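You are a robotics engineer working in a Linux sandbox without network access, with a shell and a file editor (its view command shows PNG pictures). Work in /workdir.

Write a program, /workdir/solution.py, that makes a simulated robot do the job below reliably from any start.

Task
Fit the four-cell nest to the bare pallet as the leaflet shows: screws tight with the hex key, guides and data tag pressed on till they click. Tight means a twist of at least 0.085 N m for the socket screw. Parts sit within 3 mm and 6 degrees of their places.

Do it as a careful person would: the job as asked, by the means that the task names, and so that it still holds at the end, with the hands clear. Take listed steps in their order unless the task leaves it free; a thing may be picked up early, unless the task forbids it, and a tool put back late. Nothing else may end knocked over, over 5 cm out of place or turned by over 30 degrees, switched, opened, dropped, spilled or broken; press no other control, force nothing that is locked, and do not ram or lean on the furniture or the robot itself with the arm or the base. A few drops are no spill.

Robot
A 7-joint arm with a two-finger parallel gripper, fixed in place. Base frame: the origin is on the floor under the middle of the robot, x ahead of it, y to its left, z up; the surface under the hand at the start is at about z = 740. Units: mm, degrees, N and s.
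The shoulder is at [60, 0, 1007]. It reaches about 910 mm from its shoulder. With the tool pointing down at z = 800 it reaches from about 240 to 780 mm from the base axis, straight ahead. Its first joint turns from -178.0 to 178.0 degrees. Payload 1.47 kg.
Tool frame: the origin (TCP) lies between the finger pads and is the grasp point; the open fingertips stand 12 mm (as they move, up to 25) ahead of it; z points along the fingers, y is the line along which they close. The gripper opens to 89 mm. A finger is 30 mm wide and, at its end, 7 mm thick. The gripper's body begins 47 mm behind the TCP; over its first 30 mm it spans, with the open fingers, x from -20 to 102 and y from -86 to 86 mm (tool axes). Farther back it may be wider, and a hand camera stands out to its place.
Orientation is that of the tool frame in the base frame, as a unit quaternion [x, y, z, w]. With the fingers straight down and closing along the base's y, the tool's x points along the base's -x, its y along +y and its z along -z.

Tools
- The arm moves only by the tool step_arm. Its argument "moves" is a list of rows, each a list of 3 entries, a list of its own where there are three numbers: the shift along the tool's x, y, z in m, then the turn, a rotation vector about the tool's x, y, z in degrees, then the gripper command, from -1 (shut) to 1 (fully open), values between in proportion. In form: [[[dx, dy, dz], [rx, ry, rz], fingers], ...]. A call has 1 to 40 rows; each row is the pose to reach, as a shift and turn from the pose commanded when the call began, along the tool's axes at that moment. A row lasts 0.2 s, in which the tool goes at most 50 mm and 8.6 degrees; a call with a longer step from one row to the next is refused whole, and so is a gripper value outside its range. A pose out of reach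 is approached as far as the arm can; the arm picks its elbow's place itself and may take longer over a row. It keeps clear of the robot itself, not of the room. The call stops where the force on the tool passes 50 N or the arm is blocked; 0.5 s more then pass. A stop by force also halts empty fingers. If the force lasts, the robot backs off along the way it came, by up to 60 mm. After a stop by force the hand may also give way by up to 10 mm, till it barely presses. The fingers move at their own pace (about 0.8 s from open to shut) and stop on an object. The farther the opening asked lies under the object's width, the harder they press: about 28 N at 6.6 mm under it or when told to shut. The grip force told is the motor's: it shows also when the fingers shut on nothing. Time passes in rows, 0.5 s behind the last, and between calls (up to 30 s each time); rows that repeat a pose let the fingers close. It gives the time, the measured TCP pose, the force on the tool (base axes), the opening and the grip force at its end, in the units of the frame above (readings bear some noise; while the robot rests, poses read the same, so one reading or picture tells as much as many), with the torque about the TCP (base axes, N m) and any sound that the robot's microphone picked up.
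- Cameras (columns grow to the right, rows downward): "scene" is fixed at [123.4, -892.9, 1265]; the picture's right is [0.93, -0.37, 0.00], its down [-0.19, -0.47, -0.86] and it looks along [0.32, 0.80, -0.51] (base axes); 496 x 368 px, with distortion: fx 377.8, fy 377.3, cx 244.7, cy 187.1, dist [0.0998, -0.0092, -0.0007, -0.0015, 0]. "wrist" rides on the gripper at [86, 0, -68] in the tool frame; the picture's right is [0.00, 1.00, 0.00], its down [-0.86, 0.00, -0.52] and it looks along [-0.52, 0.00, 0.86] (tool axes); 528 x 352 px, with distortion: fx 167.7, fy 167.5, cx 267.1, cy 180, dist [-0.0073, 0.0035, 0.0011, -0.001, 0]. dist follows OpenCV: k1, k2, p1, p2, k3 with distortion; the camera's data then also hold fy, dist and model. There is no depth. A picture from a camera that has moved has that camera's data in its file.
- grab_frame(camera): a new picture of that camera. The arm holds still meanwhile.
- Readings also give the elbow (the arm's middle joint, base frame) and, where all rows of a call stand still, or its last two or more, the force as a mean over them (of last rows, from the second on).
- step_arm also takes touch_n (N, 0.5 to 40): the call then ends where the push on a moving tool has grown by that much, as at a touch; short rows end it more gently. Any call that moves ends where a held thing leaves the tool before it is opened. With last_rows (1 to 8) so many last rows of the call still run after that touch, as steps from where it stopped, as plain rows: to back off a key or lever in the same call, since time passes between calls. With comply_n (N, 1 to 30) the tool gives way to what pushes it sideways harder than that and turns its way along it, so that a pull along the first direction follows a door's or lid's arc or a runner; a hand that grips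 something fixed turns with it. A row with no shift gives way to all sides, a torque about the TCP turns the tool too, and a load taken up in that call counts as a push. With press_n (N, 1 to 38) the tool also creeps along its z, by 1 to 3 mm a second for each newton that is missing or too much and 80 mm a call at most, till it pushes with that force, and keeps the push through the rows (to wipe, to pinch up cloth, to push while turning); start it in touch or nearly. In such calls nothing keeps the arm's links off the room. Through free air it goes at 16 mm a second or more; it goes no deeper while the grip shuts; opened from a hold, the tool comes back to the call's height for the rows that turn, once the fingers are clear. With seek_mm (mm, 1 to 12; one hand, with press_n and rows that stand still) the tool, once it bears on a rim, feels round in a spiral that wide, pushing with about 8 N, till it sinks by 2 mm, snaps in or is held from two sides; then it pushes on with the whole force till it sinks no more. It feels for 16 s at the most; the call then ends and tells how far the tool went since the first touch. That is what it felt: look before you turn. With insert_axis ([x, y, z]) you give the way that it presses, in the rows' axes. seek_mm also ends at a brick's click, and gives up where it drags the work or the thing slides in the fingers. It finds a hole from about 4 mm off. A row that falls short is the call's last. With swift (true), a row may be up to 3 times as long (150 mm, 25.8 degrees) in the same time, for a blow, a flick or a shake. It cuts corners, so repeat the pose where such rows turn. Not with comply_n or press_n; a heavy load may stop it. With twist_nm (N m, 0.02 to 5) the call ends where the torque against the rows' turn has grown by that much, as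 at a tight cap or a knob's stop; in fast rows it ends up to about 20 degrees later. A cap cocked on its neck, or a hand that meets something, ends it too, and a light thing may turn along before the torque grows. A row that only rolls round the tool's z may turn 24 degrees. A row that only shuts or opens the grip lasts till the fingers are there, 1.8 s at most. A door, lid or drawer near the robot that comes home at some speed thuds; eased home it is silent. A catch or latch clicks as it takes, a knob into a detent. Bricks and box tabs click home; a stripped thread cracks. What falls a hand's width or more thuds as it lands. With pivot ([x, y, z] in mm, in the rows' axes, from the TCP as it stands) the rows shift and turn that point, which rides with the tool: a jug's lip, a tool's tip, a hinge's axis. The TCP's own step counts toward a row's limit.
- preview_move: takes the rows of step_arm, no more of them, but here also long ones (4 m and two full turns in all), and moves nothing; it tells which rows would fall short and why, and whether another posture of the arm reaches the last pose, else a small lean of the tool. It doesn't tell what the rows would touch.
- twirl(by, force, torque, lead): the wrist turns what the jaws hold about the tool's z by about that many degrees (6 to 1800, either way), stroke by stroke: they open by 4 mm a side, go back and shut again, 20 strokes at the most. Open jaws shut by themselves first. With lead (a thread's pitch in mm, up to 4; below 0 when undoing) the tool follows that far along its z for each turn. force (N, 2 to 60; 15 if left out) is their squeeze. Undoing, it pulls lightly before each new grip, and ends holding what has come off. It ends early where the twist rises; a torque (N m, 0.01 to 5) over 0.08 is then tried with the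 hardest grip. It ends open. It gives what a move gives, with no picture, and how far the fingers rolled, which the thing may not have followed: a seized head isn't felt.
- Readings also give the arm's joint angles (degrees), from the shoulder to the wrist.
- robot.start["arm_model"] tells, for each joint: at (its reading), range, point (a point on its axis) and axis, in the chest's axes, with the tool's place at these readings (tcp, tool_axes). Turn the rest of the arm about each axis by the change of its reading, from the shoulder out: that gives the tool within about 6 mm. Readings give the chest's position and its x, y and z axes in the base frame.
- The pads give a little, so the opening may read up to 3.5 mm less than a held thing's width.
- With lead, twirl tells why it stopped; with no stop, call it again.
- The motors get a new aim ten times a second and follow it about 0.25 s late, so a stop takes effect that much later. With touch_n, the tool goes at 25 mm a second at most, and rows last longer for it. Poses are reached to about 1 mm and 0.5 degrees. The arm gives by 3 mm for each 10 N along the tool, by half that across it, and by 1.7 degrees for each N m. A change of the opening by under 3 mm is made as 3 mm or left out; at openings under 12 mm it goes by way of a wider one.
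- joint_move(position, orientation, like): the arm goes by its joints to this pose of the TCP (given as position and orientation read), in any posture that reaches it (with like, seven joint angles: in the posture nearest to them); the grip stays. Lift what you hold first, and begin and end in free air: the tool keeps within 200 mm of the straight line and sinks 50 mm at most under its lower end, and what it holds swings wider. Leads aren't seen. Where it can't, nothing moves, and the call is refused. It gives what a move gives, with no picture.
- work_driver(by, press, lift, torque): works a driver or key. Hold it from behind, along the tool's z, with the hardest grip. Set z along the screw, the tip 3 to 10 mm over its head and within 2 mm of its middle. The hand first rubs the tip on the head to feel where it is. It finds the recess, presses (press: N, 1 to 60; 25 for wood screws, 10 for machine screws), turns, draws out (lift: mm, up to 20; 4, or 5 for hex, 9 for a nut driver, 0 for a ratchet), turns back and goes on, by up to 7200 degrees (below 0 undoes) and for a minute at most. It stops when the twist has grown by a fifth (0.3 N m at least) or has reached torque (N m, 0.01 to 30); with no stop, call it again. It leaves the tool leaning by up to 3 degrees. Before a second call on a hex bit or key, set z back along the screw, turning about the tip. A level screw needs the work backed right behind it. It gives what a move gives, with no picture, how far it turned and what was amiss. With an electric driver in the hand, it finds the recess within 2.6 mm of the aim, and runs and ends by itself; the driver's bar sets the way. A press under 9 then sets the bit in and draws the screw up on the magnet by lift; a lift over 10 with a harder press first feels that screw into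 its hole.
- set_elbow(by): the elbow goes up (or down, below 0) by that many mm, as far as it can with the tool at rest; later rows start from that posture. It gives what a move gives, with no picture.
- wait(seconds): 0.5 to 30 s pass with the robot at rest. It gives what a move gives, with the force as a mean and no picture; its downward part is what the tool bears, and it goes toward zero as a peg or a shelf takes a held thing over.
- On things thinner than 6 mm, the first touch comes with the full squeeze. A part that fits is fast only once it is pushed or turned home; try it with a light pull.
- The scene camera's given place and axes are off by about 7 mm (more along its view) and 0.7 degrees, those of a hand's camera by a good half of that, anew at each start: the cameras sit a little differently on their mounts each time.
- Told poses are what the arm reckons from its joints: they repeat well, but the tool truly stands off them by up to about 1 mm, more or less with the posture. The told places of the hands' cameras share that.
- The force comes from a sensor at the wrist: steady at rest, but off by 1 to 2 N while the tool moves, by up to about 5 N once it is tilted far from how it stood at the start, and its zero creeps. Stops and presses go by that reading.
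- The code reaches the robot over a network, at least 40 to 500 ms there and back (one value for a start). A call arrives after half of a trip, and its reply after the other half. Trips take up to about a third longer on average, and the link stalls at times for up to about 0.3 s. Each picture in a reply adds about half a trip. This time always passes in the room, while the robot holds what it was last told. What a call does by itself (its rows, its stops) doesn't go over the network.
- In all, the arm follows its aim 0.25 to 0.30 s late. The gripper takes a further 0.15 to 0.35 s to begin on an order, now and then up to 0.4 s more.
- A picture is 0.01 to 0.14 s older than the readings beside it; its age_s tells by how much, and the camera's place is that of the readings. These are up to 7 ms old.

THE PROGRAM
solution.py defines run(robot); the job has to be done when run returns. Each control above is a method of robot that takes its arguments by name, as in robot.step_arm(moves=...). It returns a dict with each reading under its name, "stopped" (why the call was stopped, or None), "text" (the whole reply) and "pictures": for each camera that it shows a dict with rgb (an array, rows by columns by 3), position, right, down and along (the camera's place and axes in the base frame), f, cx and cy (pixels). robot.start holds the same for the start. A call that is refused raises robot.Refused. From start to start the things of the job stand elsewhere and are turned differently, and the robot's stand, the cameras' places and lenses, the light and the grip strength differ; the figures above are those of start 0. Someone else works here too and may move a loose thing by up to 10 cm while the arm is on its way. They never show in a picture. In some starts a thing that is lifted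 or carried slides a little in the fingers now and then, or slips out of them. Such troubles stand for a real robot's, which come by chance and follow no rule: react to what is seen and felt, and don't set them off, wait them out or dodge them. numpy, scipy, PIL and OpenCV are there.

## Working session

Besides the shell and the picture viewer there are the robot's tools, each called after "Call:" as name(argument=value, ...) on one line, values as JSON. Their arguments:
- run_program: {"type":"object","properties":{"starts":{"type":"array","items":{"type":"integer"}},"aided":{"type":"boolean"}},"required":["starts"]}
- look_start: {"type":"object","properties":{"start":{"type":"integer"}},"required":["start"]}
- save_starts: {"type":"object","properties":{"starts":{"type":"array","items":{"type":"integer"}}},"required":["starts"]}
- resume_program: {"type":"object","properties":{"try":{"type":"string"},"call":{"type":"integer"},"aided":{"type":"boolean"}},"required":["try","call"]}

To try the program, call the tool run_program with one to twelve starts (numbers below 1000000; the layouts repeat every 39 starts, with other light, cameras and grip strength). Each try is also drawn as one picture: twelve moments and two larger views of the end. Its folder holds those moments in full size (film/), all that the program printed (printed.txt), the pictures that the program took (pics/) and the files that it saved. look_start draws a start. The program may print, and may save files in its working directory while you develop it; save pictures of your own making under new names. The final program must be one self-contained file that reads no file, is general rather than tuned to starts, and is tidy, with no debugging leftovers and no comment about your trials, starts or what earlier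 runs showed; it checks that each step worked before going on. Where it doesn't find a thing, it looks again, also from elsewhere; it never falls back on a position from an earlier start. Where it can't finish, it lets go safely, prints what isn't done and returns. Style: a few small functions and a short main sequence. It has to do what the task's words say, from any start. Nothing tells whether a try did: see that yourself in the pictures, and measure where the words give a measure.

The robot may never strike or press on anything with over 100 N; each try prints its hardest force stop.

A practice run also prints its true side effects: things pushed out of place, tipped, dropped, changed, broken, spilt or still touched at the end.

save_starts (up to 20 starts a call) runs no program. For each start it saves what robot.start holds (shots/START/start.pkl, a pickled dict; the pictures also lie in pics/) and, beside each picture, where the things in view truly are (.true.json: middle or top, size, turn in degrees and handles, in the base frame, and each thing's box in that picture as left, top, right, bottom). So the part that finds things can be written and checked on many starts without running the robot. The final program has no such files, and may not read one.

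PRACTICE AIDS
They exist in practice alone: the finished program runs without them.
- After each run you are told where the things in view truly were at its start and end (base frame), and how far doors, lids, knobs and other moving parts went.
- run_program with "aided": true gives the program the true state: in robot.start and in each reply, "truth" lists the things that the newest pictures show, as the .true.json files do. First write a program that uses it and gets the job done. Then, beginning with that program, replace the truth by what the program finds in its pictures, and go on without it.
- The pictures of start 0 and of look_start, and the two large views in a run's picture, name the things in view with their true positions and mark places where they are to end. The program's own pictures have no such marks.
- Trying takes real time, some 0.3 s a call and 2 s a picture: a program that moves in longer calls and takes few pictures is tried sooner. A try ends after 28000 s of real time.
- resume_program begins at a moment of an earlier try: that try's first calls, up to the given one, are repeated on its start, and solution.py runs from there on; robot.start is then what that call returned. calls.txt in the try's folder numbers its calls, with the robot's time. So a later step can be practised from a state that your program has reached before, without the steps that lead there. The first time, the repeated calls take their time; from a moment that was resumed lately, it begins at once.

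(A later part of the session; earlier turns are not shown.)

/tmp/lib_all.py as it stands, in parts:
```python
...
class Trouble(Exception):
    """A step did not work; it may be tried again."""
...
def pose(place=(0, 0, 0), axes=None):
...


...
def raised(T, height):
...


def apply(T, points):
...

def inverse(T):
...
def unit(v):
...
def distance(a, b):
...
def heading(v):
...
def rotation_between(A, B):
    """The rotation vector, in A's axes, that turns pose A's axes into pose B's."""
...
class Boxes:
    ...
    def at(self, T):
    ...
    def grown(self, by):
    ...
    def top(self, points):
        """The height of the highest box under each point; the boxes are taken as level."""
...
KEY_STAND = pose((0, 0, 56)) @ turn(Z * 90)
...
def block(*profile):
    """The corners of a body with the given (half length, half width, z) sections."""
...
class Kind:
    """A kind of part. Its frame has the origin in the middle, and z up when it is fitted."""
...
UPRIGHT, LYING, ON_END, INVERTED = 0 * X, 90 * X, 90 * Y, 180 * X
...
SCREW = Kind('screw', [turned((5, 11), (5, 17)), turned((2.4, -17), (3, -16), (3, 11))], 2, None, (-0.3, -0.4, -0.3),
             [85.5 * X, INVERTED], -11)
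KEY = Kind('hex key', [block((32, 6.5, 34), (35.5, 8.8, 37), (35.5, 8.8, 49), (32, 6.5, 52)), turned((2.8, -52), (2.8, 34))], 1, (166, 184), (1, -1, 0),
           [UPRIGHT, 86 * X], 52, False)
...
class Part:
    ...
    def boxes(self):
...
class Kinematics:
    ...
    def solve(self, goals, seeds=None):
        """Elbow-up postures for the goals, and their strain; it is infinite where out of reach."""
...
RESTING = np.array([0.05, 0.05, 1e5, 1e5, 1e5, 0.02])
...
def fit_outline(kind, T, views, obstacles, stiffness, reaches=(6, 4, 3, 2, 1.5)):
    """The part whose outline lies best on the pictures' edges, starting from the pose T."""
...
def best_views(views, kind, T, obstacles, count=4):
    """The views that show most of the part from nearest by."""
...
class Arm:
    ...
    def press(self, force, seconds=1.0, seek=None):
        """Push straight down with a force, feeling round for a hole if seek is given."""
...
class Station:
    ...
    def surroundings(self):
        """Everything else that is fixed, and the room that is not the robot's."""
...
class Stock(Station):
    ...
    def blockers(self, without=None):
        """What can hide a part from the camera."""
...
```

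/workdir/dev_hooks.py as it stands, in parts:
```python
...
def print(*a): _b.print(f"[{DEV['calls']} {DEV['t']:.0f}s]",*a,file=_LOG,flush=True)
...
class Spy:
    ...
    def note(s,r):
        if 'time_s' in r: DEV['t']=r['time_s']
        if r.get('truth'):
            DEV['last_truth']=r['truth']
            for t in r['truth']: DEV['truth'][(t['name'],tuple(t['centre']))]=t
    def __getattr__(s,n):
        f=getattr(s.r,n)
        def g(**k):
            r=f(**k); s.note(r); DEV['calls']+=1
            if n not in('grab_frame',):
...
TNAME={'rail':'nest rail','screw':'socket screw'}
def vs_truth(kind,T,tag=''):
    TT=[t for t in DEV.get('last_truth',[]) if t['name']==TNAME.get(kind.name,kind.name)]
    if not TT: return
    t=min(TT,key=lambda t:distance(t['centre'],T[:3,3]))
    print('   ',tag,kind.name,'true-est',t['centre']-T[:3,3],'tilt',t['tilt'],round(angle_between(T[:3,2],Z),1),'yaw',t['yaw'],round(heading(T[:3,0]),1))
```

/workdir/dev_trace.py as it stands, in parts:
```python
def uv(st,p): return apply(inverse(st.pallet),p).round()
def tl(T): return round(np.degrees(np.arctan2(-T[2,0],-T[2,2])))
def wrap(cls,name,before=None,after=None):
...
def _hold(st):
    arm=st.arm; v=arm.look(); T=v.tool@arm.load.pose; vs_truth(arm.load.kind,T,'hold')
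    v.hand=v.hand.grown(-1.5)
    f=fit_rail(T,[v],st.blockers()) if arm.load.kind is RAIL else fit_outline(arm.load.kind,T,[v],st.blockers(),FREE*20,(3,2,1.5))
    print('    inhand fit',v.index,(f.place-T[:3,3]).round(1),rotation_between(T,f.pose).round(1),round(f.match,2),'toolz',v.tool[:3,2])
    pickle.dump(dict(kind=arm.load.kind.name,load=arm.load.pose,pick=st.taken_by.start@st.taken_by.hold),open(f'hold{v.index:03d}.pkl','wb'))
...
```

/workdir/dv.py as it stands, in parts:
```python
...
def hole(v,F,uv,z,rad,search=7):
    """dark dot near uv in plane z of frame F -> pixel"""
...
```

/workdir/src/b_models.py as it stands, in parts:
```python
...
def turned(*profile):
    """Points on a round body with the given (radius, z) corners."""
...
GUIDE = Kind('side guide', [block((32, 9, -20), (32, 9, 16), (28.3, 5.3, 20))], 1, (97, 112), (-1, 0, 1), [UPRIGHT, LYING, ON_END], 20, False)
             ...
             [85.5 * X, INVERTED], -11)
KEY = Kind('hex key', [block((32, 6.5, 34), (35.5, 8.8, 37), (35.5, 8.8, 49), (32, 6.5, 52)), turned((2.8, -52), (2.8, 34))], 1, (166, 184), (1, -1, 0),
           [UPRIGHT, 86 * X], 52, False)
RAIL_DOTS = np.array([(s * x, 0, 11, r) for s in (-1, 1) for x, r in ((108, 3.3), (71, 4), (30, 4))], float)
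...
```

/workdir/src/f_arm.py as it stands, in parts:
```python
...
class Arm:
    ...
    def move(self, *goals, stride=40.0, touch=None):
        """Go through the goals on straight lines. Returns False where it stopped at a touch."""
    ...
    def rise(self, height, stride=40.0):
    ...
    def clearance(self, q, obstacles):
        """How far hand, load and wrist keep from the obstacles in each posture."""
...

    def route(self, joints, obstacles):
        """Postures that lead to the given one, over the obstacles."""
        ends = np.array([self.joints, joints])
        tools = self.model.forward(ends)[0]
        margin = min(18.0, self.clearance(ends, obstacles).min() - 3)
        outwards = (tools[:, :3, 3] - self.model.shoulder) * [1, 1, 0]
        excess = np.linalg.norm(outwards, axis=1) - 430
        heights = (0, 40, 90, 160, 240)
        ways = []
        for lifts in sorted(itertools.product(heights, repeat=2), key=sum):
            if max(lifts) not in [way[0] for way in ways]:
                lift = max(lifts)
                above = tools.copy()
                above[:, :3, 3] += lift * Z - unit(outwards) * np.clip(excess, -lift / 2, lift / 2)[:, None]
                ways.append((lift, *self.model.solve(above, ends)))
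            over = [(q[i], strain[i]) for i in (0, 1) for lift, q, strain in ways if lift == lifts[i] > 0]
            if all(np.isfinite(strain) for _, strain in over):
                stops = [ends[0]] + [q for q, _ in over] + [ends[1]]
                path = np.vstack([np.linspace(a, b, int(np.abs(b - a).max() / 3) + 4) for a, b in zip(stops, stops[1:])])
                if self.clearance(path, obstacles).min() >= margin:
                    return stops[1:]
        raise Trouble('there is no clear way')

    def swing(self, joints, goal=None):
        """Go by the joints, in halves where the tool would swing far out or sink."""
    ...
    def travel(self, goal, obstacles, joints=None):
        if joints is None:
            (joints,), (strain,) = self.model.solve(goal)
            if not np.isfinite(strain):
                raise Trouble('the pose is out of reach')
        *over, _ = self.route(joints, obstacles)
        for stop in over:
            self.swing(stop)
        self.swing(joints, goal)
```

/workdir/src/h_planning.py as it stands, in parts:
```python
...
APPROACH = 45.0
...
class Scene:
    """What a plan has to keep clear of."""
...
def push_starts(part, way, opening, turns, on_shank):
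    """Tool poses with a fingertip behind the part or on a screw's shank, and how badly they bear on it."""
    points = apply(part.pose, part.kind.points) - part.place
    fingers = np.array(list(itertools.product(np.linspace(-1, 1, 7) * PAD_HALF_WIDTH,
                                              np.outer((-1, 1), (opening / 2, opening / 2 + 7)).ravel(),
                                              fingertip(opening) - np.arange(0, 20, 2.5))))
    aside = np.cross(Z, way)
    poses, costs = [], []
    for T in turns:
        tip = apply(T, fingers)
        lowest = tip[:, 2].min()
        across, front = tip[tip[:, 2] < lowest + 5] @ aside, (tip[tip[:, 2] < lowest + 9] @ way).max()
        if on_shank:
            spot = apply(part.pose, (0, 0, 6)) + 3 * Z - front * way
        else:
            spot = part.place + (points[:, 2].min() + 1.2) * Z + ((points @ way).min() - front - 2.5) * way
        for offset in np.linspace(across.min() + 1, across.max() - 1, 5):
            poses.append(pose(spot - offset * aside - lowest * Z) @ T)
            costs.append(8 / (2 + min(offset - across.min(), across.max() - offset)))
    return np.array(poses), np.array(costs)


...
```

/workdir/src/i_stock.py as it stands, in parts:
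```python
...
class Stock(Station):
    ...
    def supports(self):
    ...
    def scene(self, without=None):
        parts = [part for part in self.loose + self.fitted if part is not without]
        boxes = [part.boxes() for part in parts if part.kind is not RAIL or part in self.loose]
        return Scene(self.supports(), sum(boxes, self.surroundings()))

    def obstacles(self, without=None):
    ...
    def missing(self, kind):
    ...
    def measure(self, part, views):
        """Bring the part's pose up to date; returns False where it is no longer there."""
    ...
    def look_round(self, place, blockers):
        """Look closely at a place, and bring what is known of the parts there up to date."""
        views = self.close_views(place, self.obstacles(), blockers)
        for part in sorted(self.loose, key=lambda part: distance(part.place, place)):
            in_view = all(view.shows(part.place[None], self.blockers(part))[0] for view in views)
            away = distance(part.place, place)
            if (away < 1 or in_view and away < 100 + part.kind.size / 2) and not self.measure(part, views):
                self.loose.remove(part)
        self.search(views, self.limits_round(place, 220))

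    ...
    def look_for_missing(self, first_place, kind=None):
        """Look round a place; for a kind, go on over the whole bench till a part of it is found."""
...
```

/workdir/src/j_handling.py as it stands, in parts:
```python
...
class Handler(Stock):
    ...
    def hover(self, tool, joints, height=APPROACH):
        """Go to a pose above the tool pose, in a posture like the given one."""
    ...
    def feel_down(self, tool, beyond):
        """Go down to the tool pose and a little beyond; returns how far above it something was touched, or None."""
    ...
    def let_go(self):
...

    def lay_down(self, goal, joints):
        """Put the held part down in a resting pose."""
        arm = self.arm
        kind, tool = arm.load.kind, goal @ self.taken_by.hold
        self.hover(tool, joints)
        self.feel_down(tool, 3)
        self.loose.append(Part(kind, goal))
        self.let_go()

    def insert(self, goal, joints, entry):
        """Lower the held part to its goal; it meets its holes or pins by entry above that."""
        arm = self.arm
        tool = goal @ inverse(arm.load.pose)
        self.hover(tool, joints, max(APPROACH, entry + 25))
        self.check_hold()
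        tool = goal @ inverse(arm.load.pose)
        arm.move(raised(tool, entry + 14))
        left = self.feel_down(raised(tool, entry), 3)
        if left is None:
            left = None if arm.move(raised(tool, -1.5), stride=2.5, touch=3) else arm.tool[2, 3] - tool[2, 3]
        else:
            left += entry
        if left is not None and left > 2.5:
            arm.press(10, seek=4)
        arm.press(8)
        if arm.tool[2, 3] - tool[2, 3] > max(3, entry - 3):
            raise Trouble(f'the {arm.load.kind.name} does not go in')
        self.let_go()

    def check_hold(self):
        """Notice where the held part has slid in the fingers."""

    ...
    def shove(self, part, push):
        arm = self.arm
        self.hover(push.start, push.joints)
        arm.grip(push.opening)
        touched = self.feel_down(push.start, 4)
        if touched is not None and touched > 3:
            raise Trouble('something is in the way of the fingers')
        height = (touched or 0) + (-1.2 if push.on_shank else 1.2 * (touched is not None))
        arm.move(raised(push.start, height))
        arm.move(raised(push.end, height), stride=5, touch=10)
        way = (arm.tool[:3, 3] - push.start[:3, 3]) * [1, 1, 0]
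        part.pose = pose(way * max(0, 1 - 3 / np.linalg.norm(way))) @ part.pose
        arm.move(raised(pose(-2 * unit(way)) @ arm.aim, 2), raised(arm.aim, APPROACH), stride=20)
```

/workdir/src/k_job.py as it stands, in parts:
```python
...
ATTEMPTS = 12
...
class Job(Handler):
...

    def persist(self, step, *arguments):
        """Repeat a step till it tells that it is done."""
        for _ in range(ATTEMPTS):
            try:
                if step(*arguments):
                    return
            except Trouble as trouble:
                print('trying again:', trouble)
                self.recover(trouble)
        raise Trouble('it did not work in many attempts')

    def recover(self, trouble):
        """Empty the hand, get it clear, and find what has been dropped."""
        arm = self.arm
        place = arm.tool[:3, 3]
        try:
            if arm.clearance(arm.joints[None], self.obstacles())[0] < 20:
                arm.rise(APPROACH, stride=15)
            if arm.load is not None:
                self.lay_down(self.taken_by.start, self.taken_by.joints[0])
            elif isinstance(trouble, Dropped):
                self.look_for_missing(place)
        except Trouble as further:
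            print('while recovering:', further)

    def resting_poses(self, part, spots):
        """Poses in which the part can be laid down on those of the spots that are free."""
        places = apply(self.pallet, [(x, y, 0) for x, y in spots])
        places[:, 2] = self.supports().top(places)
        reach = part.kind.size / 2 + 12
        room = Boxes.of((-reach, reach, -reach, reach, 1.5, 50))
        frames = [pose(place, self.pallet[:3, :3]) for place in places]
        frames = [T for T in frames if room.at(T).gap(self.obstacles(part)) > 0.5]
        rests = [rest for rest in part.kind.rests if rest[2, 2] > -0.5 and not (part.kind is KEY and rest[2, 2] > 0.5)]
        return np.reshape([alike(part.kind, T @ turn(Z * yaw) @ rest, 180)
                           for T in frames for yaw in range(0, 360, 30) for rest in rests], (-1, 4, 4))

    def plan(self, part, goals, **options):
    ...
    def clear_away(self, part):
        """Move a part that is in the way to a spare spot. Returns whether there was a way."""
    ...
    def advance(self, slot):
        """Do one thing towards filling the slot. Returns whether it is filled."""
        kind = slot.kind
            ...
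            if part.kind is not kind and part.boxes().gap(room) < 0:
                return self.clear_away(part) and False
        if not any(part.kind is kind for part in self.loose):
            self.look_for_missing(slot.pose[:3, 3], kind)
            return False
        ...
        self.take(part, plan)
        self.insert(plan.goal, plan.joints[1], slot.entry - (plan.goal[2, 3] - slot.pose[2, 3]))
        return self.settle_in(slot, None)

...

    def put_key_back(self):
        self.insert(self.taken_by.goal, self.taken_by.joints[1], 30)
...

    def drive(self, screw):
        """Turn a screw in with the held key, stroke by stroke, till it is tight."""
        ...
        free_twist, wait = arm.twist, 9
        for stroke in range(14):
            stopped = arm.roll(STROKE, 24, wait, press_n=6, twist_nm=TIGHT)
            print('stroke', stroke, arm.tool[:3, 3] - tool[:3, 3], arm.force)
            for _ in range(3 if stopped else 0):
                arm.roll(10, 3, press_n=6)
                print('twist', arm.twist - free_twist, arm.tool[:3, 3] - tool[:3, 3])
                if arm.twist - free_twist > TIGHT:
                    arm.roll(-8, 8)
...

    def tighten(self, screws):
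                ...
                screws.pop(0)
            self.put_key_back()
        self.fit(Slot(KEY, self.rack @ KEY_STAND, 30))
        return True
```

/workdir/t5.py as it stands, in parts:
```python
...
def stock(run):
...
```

View /workdir/v/a.png

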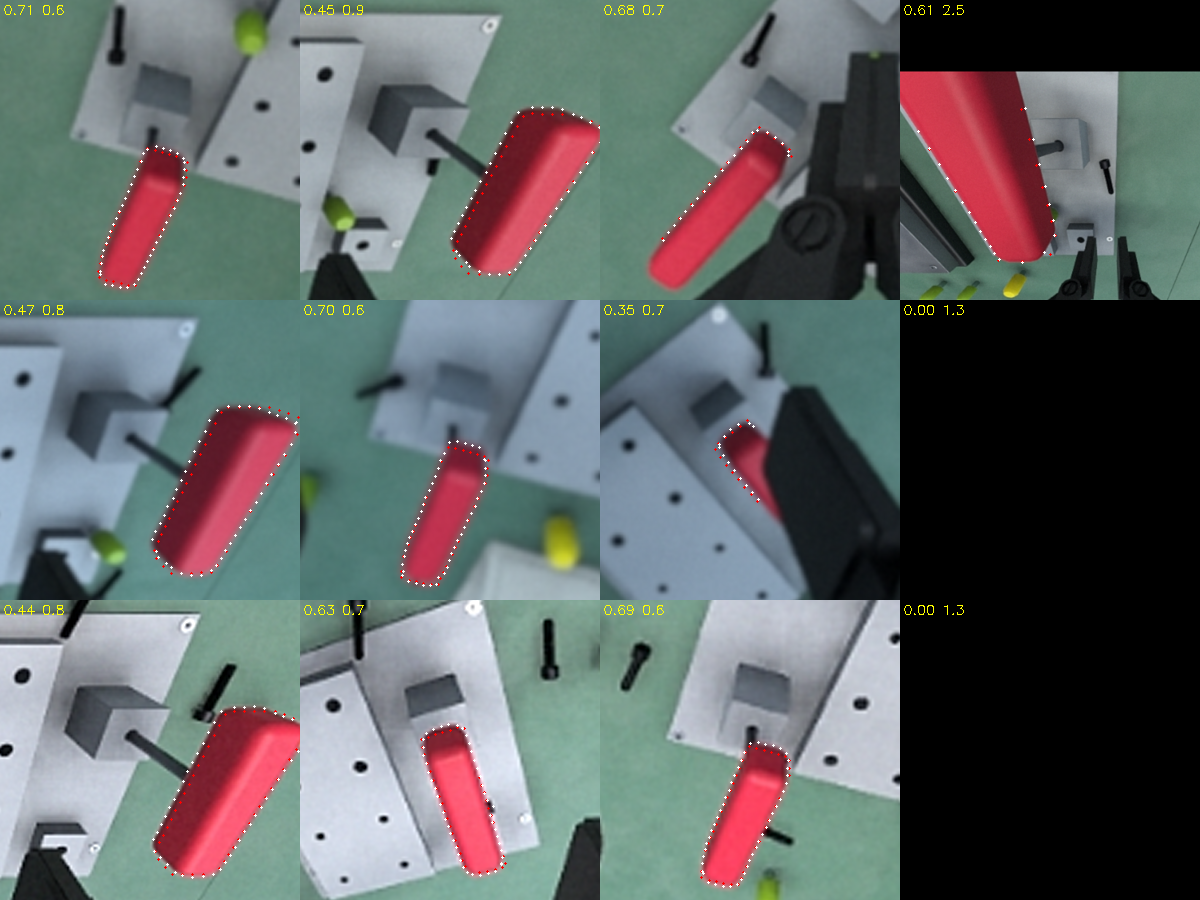

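```bash
cd /workdir && cat > t8.py <<'E'
from t5 import *
from scipy.optimize import minimize
D=[]
for run in ['runs/022_start0']+[f'runs/009_start{i}' for i in range(1,8)]:
    S,V,st=stock(run)
    key=[p for p in st.loose if p.kind is KEY][0]; B=st.blockers(key)
    W=[V[i] for i in (7,9,28,39)] if '022' in run else best_views(V[:13],KEY,key.pose,B,3)
    D.append((st.rack@KEY_STAND,W,B))
def kind(x):
    L,Wd,z0,z1,c,cb,cv=x
    sec=[]
    S=[(L-cb,Wd-cb,z0),(L,Wd,z0+cb),(L,Wd,z1-c),(L-c,Wd-c,z1)]
    pts=np.vstack([block(*[(a-cv,b,z) for a,b,z in S]),block(*[(a,b-cv,z) for a,b,z in S])])
    return Kind('hex key',[pts,KEY.solids[1]],1,KEY.hues,KEY.mix,[UPRIGHT],52,False)
def score(x):
    k=kind(x); return -np.mean([fit_outline(k,T,W,B,RESTING,(3,2,1.5)).match for T,W,B in D])
for x in ([35.5,8.8,34,52,3,3,0],[36,9,34,52,3,0,0],[35.5,9,34,52,3,0,0],[36,9,34,52,3,0,2],[36,9,34,52,3,1,2],[36,9,34,52,2,1,2],[36,9,34,52,4,0,2],[36,9,34,52,3,0,3],[36,9,33,52,3,0,2],[35,9,34,52,3,0,0],[35,9,34,52,2.5,0,0],[35,9,33,52,3,0,0]):
    print(x,round(score(x),3))
E
python3 t8.py
```

```text
[35.5, 8.8, 34, 52, 3, 3, 0] -0.634
[36, 9, 34, 52, 3, 0, 0] -0.755
[35.5, 9, 34, 52, 3, 0, 0] -0.765
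[36, 9, 34, 52, 3, 0, 2] -0.807
[36, 9, 34, 52, 3, 1, 2] -0.767
[36, 9, 34, 52, 2, 1, 2] -0.746
[36, 9, 34, 52, 4, 0, 2] -0.755
[36, 9, 34, 52, 3, 0, 3] -0.846
[36, 9, 33, 52, 3, 0, 2] -0.795
[35, 9, 34, 52, 3, 0, 0] -0.766
[35, 9, 34, 52, 2.5, 0, 0] -0.774
[35, 9, 33, 52, 3, 0, 0] -0.774
```

```bash
cd /workdir && sed -i 's/^for x in (\[35.5.*$/for x in ([36,9,34,52,3,0,3.5],[36,9,34,52,3,0,4],[36,9,34,52,2.5,0,3],[36,9,34,52,2.5,0,3.5],[36,9,34,52,2,0,3],[36,9,34,52,3.5,0,3],[35.7,9,34,52,3,0,3],[36,9,34,52,2,0,4]):/' t8.py && python3 t8.py
```

```text
[36, 9, 34, 52, 3, 0, 3.5] -0.855
[36, 9, 34, 52, 3, 0, 4] -0.849
[36, 9, 34, 52, 2.5, 0, 3] -0.846
[36, 9, 34, 52, 2.5, 0, 3.5] -0.861
[36, 9, 34, 52, 2, 0, 3] -0.826
[36, 9, 34, 52, 3.5, 0, 3] -0.819
[35.7, 9, 34, 52, 3, 0, 3] -0.847
[36, 9, 34, 52, 2, 0, 4] -0.847
```

```bash
cd /workdir && python3 - <<'E'
import re
def sub(path,old,new):
    s=open(path).read(); assert s.count(old)==1,(path,old,s.count(old)); open(path,'w').write(s.replace(old,new))
sub('src/b_models.py',"""KEY = Kind('hex key', [block((32, 6.5, 34), (35.5, 8.8, 37), (35.5, 8.8, 49), (32, 6.5, 52)), turned((2.8, -52), (2.8, 34))], 1, (166, 184), (1, -1, 0),
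           [UPRIGHT, 86 * X], 52, False)""",
"""KEY = Kind('hex key', [block((36, 5.5, 34), (32.5, 9, 34), (36, 5.5, 49.5), (32.5, 9, 49.5), (33.5, 3, 52), (30, 6.5, 52)),
                       turned((2.8, -52), (2.8, 34))], 1, (166, 184), (1, -1, 0), [UPRIGHT, 86 * X], 52, False)""")
sub('src/f_arm.py',"""        *over, _ = self.route(joints, obstacles)
        for stop in over:
            self.swing(stop)
        self.swing(joints, goal)
""","""        departure, _ = self.free_above(self.aim, self.joints, obstacles)
        if departure > 0:
            self.rise(departure, stride=20)
        arrival, joints = self.free_above(goal, joints, obstacles)
        *over, _ = self.route(joints, obstacles)
        for stop in over:
            self.swing(stop)
        self.swing(joints, raised(goal, arrival))
        if arrival > 0:
            self.move(goal, stride=20)
""")
sub('src/f_arm.py',"""    def route(self, joints, obstacles):""","""    def free_above(self, tool, joints, obstacles):
        \"\"\"How far straight above the tool pose the hand has room to swing, and the posture there.\"\"\"
        heights = np.arange(0, 121, 10.0)
        q, strain = self.model.solve([raised(tool, height) for height in heights], joints)
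        q[0], strain[0] = joints, 0
        room = self.clearance(q, obstacles)
        open_way = np.logical_and.accumulate(np.isfinite(strain) & (room > min(room[0], 2) - 1))
        i = np.where(open_way, np.minimum(room, 12) - heights / 100, -np.inf).argmax()
        return heights[i], q[i]

    def route(self, joints, obstacles):""")
E
cat > t9.py <<'E'
from t5 import *
D=[]
for run in [f'runs/009_start{i}' for i in range(0,8)]:
    S,V,st=stock(run)
    for g in [p for p in st.loose if p.kind is GUIDE]:
        B=st.blockers(g); D.append((g.pose,best_views(V[:13],GUIDE,g.pose,B,3),B))
def kind(x):
    L,Wd,z0,z1,c,cb,cv=x
    S=[(L-cb,Wd-cb,z0),(L,Wd,z0+cb),(L,Wd,z1-c),(L-c,Wd-c,z1)]
    pts=np.vstack([block(*[(a-cv,b,z) for a,b,z in S]),block(*[(a,b-cv,z) for a,b,z in S])])
    return Kind('g',[pts],1,GUIDE.hues,GUIDE.mix,[UPRIGHT],52,False)
def score(x):
    k=kind(x); return np.mean([fit_outline(k,T,W,B,RESTING,(3,2,1.5)).match for T,W,B in D])
for x in ([32,9,-20,20,3.7,0,0],[32,9,-20,20,3.7,0,1],[32,9,-20,20,3.7,0,2],[32,9,-20,20,3,0,1],[32,9,-20,20,3,0,2],[32,9,-20,20,3.7,1,1],[32,9,-20,20,3,0,3]):
    print(x,round(score(x),3))
E
python3 t9.py
```

```text
[32, 9, -20, 20, 3.7, 0, 0] 0.761
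[32, 9, -20, 20, 3.7, 0, 1] 0.721
[32, 9, -20, 20, 3.7, 0, 2] 0.669
[32, 9, -20, 20, 3, 0, 1] 0.717
[32, 9, -20, 20, 3, 0, 2] 0.669
[32, 9, -20, 20, 3.7, 1, 1] 0.692
[32, 9, -20, 20, 3, 0, 3] 0.633
```

```bash
cd /workdir && cat > ed.py <<'E'
def sub(path,old,new):
    path='/workdir/src/'+path if not path.startswith('/') else path
    s=open(path).read(); assert s.count(old)==1,(path,old[:60],s.count(old)); open(path,'w').write(s.replace(old,new))
def between(path,a,b,new):
    """replace from the start of a up to the start of b"""
    path='/workdir/src/'+path if not path.startswith('/') else path
    s=open(path).read(); assert s.count(a)==1,(a,s.count(a)); i=s.index(a); j=s.index(b,i+1) if b else len(s); open(path,'w').write(s[:i]+new+s[j:])
E
python3 - <<'E'
from ed import *
sub('h_planning.py',"""        else:
            spot = part.place + (points[:, 2].min() + 1.2) * Z + ((points @ way).min() - front - 2.5) * way
""","""        else:
            spot = part.place + height * Z + ((points @ way).min() - front - 2.5) * way
""")
sub('h_planning.py',"""    aside = np.cross(Z, way)
""","""    aside = np.cross(Z, way)
    stands_on_head = part.kind is SCREW and part.pose[2, 2] < -0.85
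    height = points[:, 2].max() - 7 if stands_on_head else points[:, 2].min() + 1.2
""")
sub('i_stock.py',"""        return Scene(self.supports(), sum(boxes, self.surroundings()))
""","""        if self.missing(KEY) and (self.arm.load is None or self.arm.load.kind is not KEY):
            boxes.append(KEY.boxes.at(self.rack @ KEY_STAND).grown(3))
        return Scene(self.supports(), sum(boxes, self.surroundings()))
""")
sub('i_stock.py',"""            if (away < 1 or in_view and away < 100 + part.kind.size / 2) and not self.measure(part, views):
                self.loose.remove(part)
""","""            if away < 1 or in_view and away < 100 + part.kind.size / 2:
                if not self.measure(part, views) and (away < 1 or part.kind is not KEY):
                    self.loose.remove(part)
""")
between('j_handling.py',"    def lay_down(self, goal, joints):","    def check_hold(self):",'''    def lay_down(self, goal, joints):
        """Put the held part down in a resting pose, which may be in a hole."""
        kind = self.arm.load.kind
        depth = self.supports().top(goal[None, :3, 3])[0] - apply(goal, kind.points)[:, 2].min()
        if depth > 5 and goal[2, 2] > 0.85:
            self.insert(goal, joints, depth)
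        else:
            tool = goal @ inverse(self.arm.load.pose)
            self.hover(tool, joints)
            self.feel_down(tool, 3)
        self.loose.append(Part(kind, goal))
        self.let_go()

    def insert(self, goal, joints, entry):
        """Lower the held part to its goal, by entry into its holes or onto its pins. Returns whether it went in."""
        arm = self.arm
        self.hover(goal @ inverse(arm.load.pose), joints, max(APPROACH, entry + 25))
        self.check_hold()
        tool = goal @ inverse(arm.load.pose)
        arm.move(raised(tool, entry + 14))
        if self.feel_down(raised(tool, entry), 3) is None:
            arm.move(raised(tool, -1.5), stride=2.5, touch=3)
        if arm.tool[2, 3] - tool[2, 3] > 2.5:
            arm.press(10, seek=4)
        arm.press(8)
        return arm.tool[2, 3] - tool[2, 3] < max(3, entry - 3)

''')
sub('j_handling.py',"""        arm.move(raised(pose(-2 * unit(way)) @ arm.aim, 2), raised(arm.aim, APPROACH), stride=20)
""","""        arm.move(raised(pose(-2 * unit(way)) @ arm.aim, 3), raised(push.start, 3), raised(push.start, APPROACH), stride=20)
""")
between('k_job.py',"    def persist(self, step, *arguments):","    def resting_poses(",'''    def persist(self, step, *arguments):
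        """Repeat a step, each time with an empty hand, till it tells that it is done."""
        for _ in range(ATTEMPTS):
            try:
                self.put_back()
                if step(*arguments):
                    return
            except Trouble as trouble:
                print('trying again:', trouble)
                self.recover(trouble)
        raise Trouble('it did not work in many attempts')

    def put_back(self):
        """Lay a part that is still held down where it came from."""
        if self.arm.load is not None:
            self.lay_down(self.taken_by.start, self.taken_by.joints[0])

    def recover(self, trouble):
        """Get the hand clear, and find what has been dropped."""
        arm = self.arm
        place = arm.tool[:3, 3]
        try:
            if arm.clearance(arm.joints[None], self.obstacles())[0] < 20:
                arm.rise(APPROACH, stride=15)
            if isinstance(trouble, Dropped):
                self.look_for_missing(place)
        except Trouble as further:
            print('while recovering:', further)

''')
sub('k_job.py',"""                return self.clear_away(part) and False
""","""                self.clear_away(part)
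                return False
""")
sub('k_job.py',"""        self.insert(plan.goal, plan.joints[1], slot.entry - (plan.goal[2, 3] - slot.pose[2, 3]))
""","""        if not self.insert(plan.goal, plan.joints[1], slot.entry - (plan.goal[2, 3] - slot.pose[2, 3])):
            raise Trouble(f'the {kind.name} does not go in')
        self.let_go()
""")
between('k_job.py',"    def put_key_back(self):","    def drive(","")
sub('k_job.py',"            self.put_key_back()\n","            self.put_back()\n")
sub('k_job.py',"            print('stroke', stroke, arm.tool[:3, 3] - tool[:3, 3], arm.force)\n","")
sub('k_job.py',"                print('twist', arm.twist - free_twist, arm.tool[:3, 3] - tool[:3, 3])\n","")
sub('k_job.py',"for stroke in range(14):","for _ in range(14):")
sub('/workdir/dev_hooks.py',"""            DEV['last_truth']=r['truth']
""","""            DEV['last_truth']=r['truth']
            for t in r['truth']:
                if t['name'] in('leaflet','hex key','bare pallet'):
                    o=DEV.get('T'+t['name']); DEV['T'+t['name']]=t
                    if o and t['name']!='hex key' and distance(o['centre'],t['centre'])>1.1 or o and t['name']=='hex key' and t['centre'][2]<798 and (distance(o['centre'],t['centre'])>2.5 or abs(o['yaw']-t['yaw'])>4): print('    MOVED',t['name'],o['centre'],o['yaw'],'->',t['centre'],t['yaw'],t['tilt'])
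""")
sub('/workdir/dev_hooks.py',"def vs_truth(kind,T,tag=''):","def vs_truth(kind,T,tag='',tool=None):")
sub('/workdir/dev_hooks.py',"""round(heading(T[:3,0]),1))
""","""round(heading(T[:3,0]),1),'' if tool is None else ('in tool',((t['centre']-T[:3,3])@tool[:3,:3]).round(1)))
""")
sub('/workdir/dev_trace.py',"vs_truth(arm.load.kind,T,'hold')","vs_truth(arm.load.kind,T,'hold',v.tool)")
sub('/workdir/dev_trace.py',"(f.place-T[:3,3]).round(1),rotation_between(T,f.pose).round(1),round(f.match,2),'toolz',v.tool[:3,2])","((f.place-T[:3,3])@v.tool[:3,:3]).round(1),rotation_between(T,f.pose).round(1),round(f.match,2),'tilt',tl(v.tool))")
open('/workdir/dev_trace.py','a').write('''
wrap(Arm,'roll',None,lambda s,r,*a,**k:print('    roll',a,k,(s.tool[:3,3]-DEV['tip']).round(1),'j7 %.0f'%s.joints[6],'tw %.3f'%s.twist,s.force,bool(r)))
def _drv(s,screw):
    DEV['tip']=apply(screw.pose,(0,0,17))+apply(s.arm.load.pose,(0,0,-52))[2]*Z; print('DRIVE',uv(s,screw.place),'tw',s.arm.twist); _hold(s)
wrap(Job,'drive',_drv)
wrap(Job,'press_home',None,lambda s,r,*a:print('    press_home',r))
wrap(Job,'put_back',lambda s:s.arm.load is not None and print('PUT BACK'))
wrap(Arm,'free_above',None,lambda s,r,*a:r[0]>0 and print('    free above',r[0]))
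''')
E
./build.sh dev_trace.py exp_full.py
```

```text
1848 solution.py
```

Call:
run_program(starts=[2,3,4,5], aided=true)

```text
start 2: the program ran to its end; ended at 1735 s after 769 calls; force stops 0; side effects: none; picture: runs/023_start2/film.png
truly, at the start (base frame, mm): nest rail middle [583.0, 312.0, 751.0], turned 0.0 degrees; stop post middle [515.0, -485.0, 756.0], turned -8.0 degrees; stop post middle [681.0, -325.0, 756.0], turned 43.0 degrees; nest rail middle [611.0, 403.0, 751.0], turned -165.0 degrees; stop post middle [348.0, -250.0, 756.0], turned -64.0 degrees; stop post middle [299.0, -220.0, 756.0], turned 30.0 degrees; coding peg middle [263.0, -151.0, 759.0], turned 161.0 degrees; side guide middle [329.0, 324.0, 749.0], turned -152.0 degrees; socket screw middle [637.0, -336.0, 744.0], turned 0.0 degrees; socket screw middle [533.0, -454.0, 744.0], turned -80.0 degrees; side guide middle [289.0, -58.0, 749.0], turned -81.0 degrees; socket screw middle [577.0, -248.0, 744.0], turned -95.0 degrees; socket screw middle [581.0, -357.0, 746.0], turned -29.0 degrees; data tag middle [324.0, 123.0, 748.0], turned 114.0 degrees; hex key middle [522.0, -385.0, 796.0], turned 0.0 degrees; bare pallet middle [492.0, 5.0, 761.0], turned -90.0 degrees
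truly, at the end (base frame, mm): nest rail middle [537.0, 5.0, 781.0], turned -90.0 degrees; stop post middle [448.0, -66.0, 796.0], turned 77.0 degrees; stop post middle [447.0, 76.0, 796.0], turned 25.0 degrees; nest rail middle [447.0, 5.0, 781.0], turned 90.0 degrees; stop post middle [537.0, -66.0, 796.0], turned 1.0 degrees; stop post middle [537.0, 76.0, 796.0], turned 30.0 degrees; coding peg middle [452.0, -174.0, 777.0], turned -151.0 degrees; side guide middle [579.0, 5.0, 790.0], turned -90.0 degrees; side guide middle [406.0, 5.0, 790.0], turned -90.0 degrees; socket screw middle [537.0, 113.0, 781.0], turned -131.0 degrees; data tag middle [492.0, 185.0, 778.0], turned 67.0 degrees; bare pallet middle [492.0, 5.0, 761.0], turned -90.0 degrees; leaflet middle [803.0, -46.0, 873.0], turned -86.0 degrees; steel parts dish middle [827.0, 405.0, 761.0], turned -90.0 degrees

start 3: the program crashed; ended at 225 s after 113 calls; force stops 0; side effects: none; picture: runs/023_start3/film.png
truly, at the start (base frame, mm): nest rail middle [460.0, 291.0, 751.0], turned 3.0 degrees; stop post middle [299.0, -349.0, 756.0], turned -141.0 degrees; stop post middle [643.0, -241.0, 756.0], turned 94.0 degrees; nest rail middle [530.0, 350.0, 751.0], turned 0.0 degrees; stop post middle [464.0, -245.0, 756.0], turned 123.0 degrees; stop post middle [635.0, -295.0, 756.0], turned 15.0 degrees; coding peg middle [314.0, -159.0, 759.0], turned 134.0 degrees; side guide middle [316.0, 210.0, 749.0], turned 52.0 degrees; socket screw middle [298.0, -214.0, 744.0], turned -103.0 degrees; socket screw middle [582.0, -331.0, 746.0], turned 45.0 degrees; side guide middle [314.0, 45.0, 749.0], turned 99.0 degrees; socket screw middle [380.0, -301.0, 746.0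], turned -171.0 degrees; socket screw middle [589.0, -457.0, 744.0], turned -59.0 degrees; data tag middle [287.0, 121.0, 748.0], turned -127.0 degrees; bare pallet middle [492.0, 5.0, 761.0], turned -90.0 degrees; leaflet middle [777.0, -54.0, 873.0], turned -93.0 degrees
truly, at the end (base frame, mm): nest rail middle [447.0, 5.0, 781.0], turned -90.0 degrees; stop post middle [299.0, -349.0, 756.0], turned -141.0 degrees; stop post middle [643.0, -241.0, 756.0], turned 94.0 degrees; nest rail middle [537.0, 5.0, 781.0], turned -90.0 degrees; stop post middle [464.0, -245.0, 756.0], turned 123.0 degrees; stop post middle [635.0, -295.0, 756.0], turned 15.0 degrees; coding peg middle [314.0, -159.0, 759.0], turned 134.0 degrees; side guide middle [316.0, 210.0, 749.0], turned 52.0 degrees; socket screw middle [298.0, -214.0, 744.0], turned -103.0 degrees; socket screw middle [582.0, -331.0, 746.0], turned 45.0 degrees; side guide middle [314.0, 45.0, 749.0], turned 99.0 degrees; socket screw middle [380.0, -301.0, 746.0], turned -171.0 degrees; socket screw middle [589.0, -457.0, 744.0], turned -59.0 degrees; data tag middle [287.0, 121.0, 748.0], turned -127.0 degrees; hex key middle [522.0, -385.0, 796.0], turned 0.0 degrees; prismatic cell middle [532.0, -708.0, 793.0], turned -90.0 degrees
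Traceback (most recent call last):
  File "solution.py", line 1848, in run
    def run(robot): _run(Spy(robot))
                    ~~~~^^^^^^^^^^^^
  File "solution.py", line 1748, in run
    do_job(job)
    ~~~~~~^^^^^
  File "solution.py", line 1753, in do_job
    job.fit(slot)
    ~~~~~~~^^^^^^
  File "solution.py", line 1817, in g
    r=f(self,*a,**k)
  File "solution.py", line 1697, in fit
    self.persist(self.advance, slot)
    ~~~~~~~~~~~~^^^^^^^^^^^^^^^^^^^^
  File "solution.py", line 1557, in persist
    raise Trouble('it did not work in many attempts')
<run_path>.Trouble: it did not work in many attempts

start 4: the program crashed; ended at 3539 s after 1804 calls; force stops 0; side effects: none; picture: runs/023_start4/film.png
truly, at the start (base frame, mm): nest rail middle [106.0, 660.0, 751.0], turned 46.0 degrees; stop post middle [396.0, 172.0, 756.0], turned 43.0 degrees; stop post middle [389.0, 212.0, 756.0], turned -145.0 degrees; nest rail middle [37.0, 747.0, 751.0], turned 27.0 degrees; stop post middle [432.0, 114.0, 756.0], turned -80.0 degrees; stop post middle [470.0, 87.0, 756.0], turned 43.0 degrees; coding peg middle [711.0, 198.0, 759.0], turned 126.0 degrees; side guide middle [142.0, 460.0, 749.0], turned 0.0 degrees; socket screw middle [455.0, 140.0, 744.0], turned -138.0 degrees; socket screw middle [459.0, 240.0, 746.0], turned 59.0 degrees; side guide middle [299.0, 273.0, 749.0], turned 71.0 degrees; socket screw middle [551.0, 192.0, 748.0], turned 43.0 degrees; socket screw middle [754.0, 379.0, 744.0], turned -67.0 degrees; data tag middle [52.0, 501.0, 748.0], turned 146.0 degrees; bare pallet middle [344.0, 493.0, 761.0], turned -45.0 degrees
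truly, at the end (base frame, mm): nest rail middle [376.0, 525.0, 781.0], turned -45.0 degrees; stop post middle [396.0, 172.0, 756.0], turned 43.0 degrees; stop post middle [389.0, 212.0, 756.0], turned -145.0 degrees; nest rail middle [312.0, 461.0, 781.0], turned -45.0 degrees; stop post middle [432.0, 114.0, 756.0], turned -80.0 degrees; stop post middle [470.0, 87.0, 756.0], turned 43.0 degrees; coding peg middle [747.0, 184.0, 750.0], turned 69.0 degrees; side guide middle [142.0, 460.0, 749.0], turned 0.0 degrees; socket screw middle [300.0, 601.0, 786.0], turned -161.0 degrees; socket screw middle [389.0, 385.0, 786.0], turned -53.0 degrees; side guide middle [299.0, 273.0, 749.0], turned 71.0 degrees; socket screw middle [236.0, 537.0, 786.0], turned -124.0 degrees; data tag middle [52.0, 501.0, 748.0], turned 146.0 degrees; hex key middle [142.0, 699.0, 792.0], turned -47.0 degrees; bare pallet middle [344.0, 493.0, 761.0], turned -45.0 degrees; steel parts dish middle [298.0, 1013.0, 761.0], turned -45.0 degrees
Traceback (most recent call last):
  File "solution.py", line 1848, in run
    def run(robot): _run(Spy(robot))
                    ~~~~^^^^^^^^^^^^
  File "solution.py", line 1748, in run
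    do_job(job)
    ~~~~~~^^^^^
  File "solution.py", line 1754, in do_job
    job.persist(job.tighten, [part for part in job.fitted if part.kind is SCREW])
    ~~~~~~~~~~~^^^^^^^^^^^^^^^^^^^^^^^^^^^^^^^^^^^^^^^^^^^^^^^^^^^^^^^^^^^^^^^^^^
  File "solution.py", line 1557, in persist
    raise Trouble('it did not work in many attempts')
<run_path>.Trouble: it did not work in many attempts

start 5: the program crashed; ended at 14233 s after 9669 calls; force stops 0; side effects: none; picture: runs/023_start5/film.png
truly, at the start (base frame, mm): nest rail middle [509.0, 320.0, 751.0], turned -4.0 degrees; stop post middle [603.0, -209.0, 756.0], turned -103.0 degrees; stop post middle [272.0, -198.0, 756.0], turned 6.0 degrees; nest rail middle [474.0, 432.0, 751.0], turned 28.0 degrees; stop post middle [336.0, -247.0, 760.0], turned 165.0 degrees; stop post middle [283.0, -137.0, 756.0], turned 175.0 degrees; coding peg middle [247.0, 60.0, 759.0], turned -5.0 degrees; side guide middle [269.0, 266.0, 749.0], turned 119.0 degrees; socket screw middle [282.0, -235.0, 744.0], turned 123.0 degrees; socket screw middle [534.0, -246.0, 746.0], turned 102.0 degrees; side guide middle [228.0, -16.0, 749.0], turned -118.0 degrees; socket screw middle [466.0, -383.0, 746.0], turned -36.0 degrees; socket screw middle [670.0, -226.0, 744.0], turned -8.0 degrees; data tag middle [201.0, -97.0, 748.0], turned 53.0 degrees; bare pallet middle [442.0, 55.0, 761.0], turned -90.0 degrees; leaflet middle [733.0, 24.0, 873.0], turned -91.0 degrees
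truly, at the end (base frame, mm): nest rail middle [487.0, 55.0, 781.0], turned -89.0 degrees; stop post middle [603.0, -209.0, 756.0], turned -103.0 degrees; stop post middle [272.0, -198.0, 756.0], turned 6.0 degrees; nest rail middle [397.0, 55.0, 781.0], turned -90.0 degrees; stop post middle [336.0, -247.0, 760.0], turned 165.0 degrees; stop post middle [283.0, -137.0, 756.0], turned 175.0 degrees; coding peg middle [247.0, 60.0, 759.0], turned -5.0 degrees; side guide middle [269.0, 266.0, 749.0], turned 119.0 degrees; socket screw middle [487.0, -53.0, 786.0], turned -119.0 degrees; socket screw middle [487.0, 163.0, 786.0], turned -53.0 degrees; side guide middle [228.0, -16.0, 749.0], turned -118.0 degrees; socket screw middle [397.0, 163.0, 786.0], turned -171.0 degrees; data tag middle [201.0, -97.0, 748.0], turned 53.0 degrees; hex key middle [482.0, -292.0, 789.0], turned -11.0 degrees; prismatic cell middle [482.0, -658.0, 793.0], turned -90.0 degrees; bridge busbar middle [357.0, -665.0, 750.0], turned -94.0 degrees
Traceback (most recent call last):
  File "solution.py", line 1848, in run
    def run(robot): _run(Spy(robot))
                    ~~~~^^^^^^^^^^^^
  File "solution.py", line 1748, in run
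    do_job(job)
    ~~~~~~^^^^^
  File "solution.py", line 1754, in do_job
    job.persist(job.tighten, [part for part in job.fitted if part.kind is SCREW])
    ~~~~~~~~~~~^^^^^^^^^^^^^^^^^^^^^^^^^^^^^^^^^^^^^^^^^^^^^^^^^^^^^^^^^^^^^^^^^^
  File "solution.py", line 1557, in persist
    raise Trouble('it did not work in many attempts')
<run_path>.Trouble: it did not work in many attempts
```

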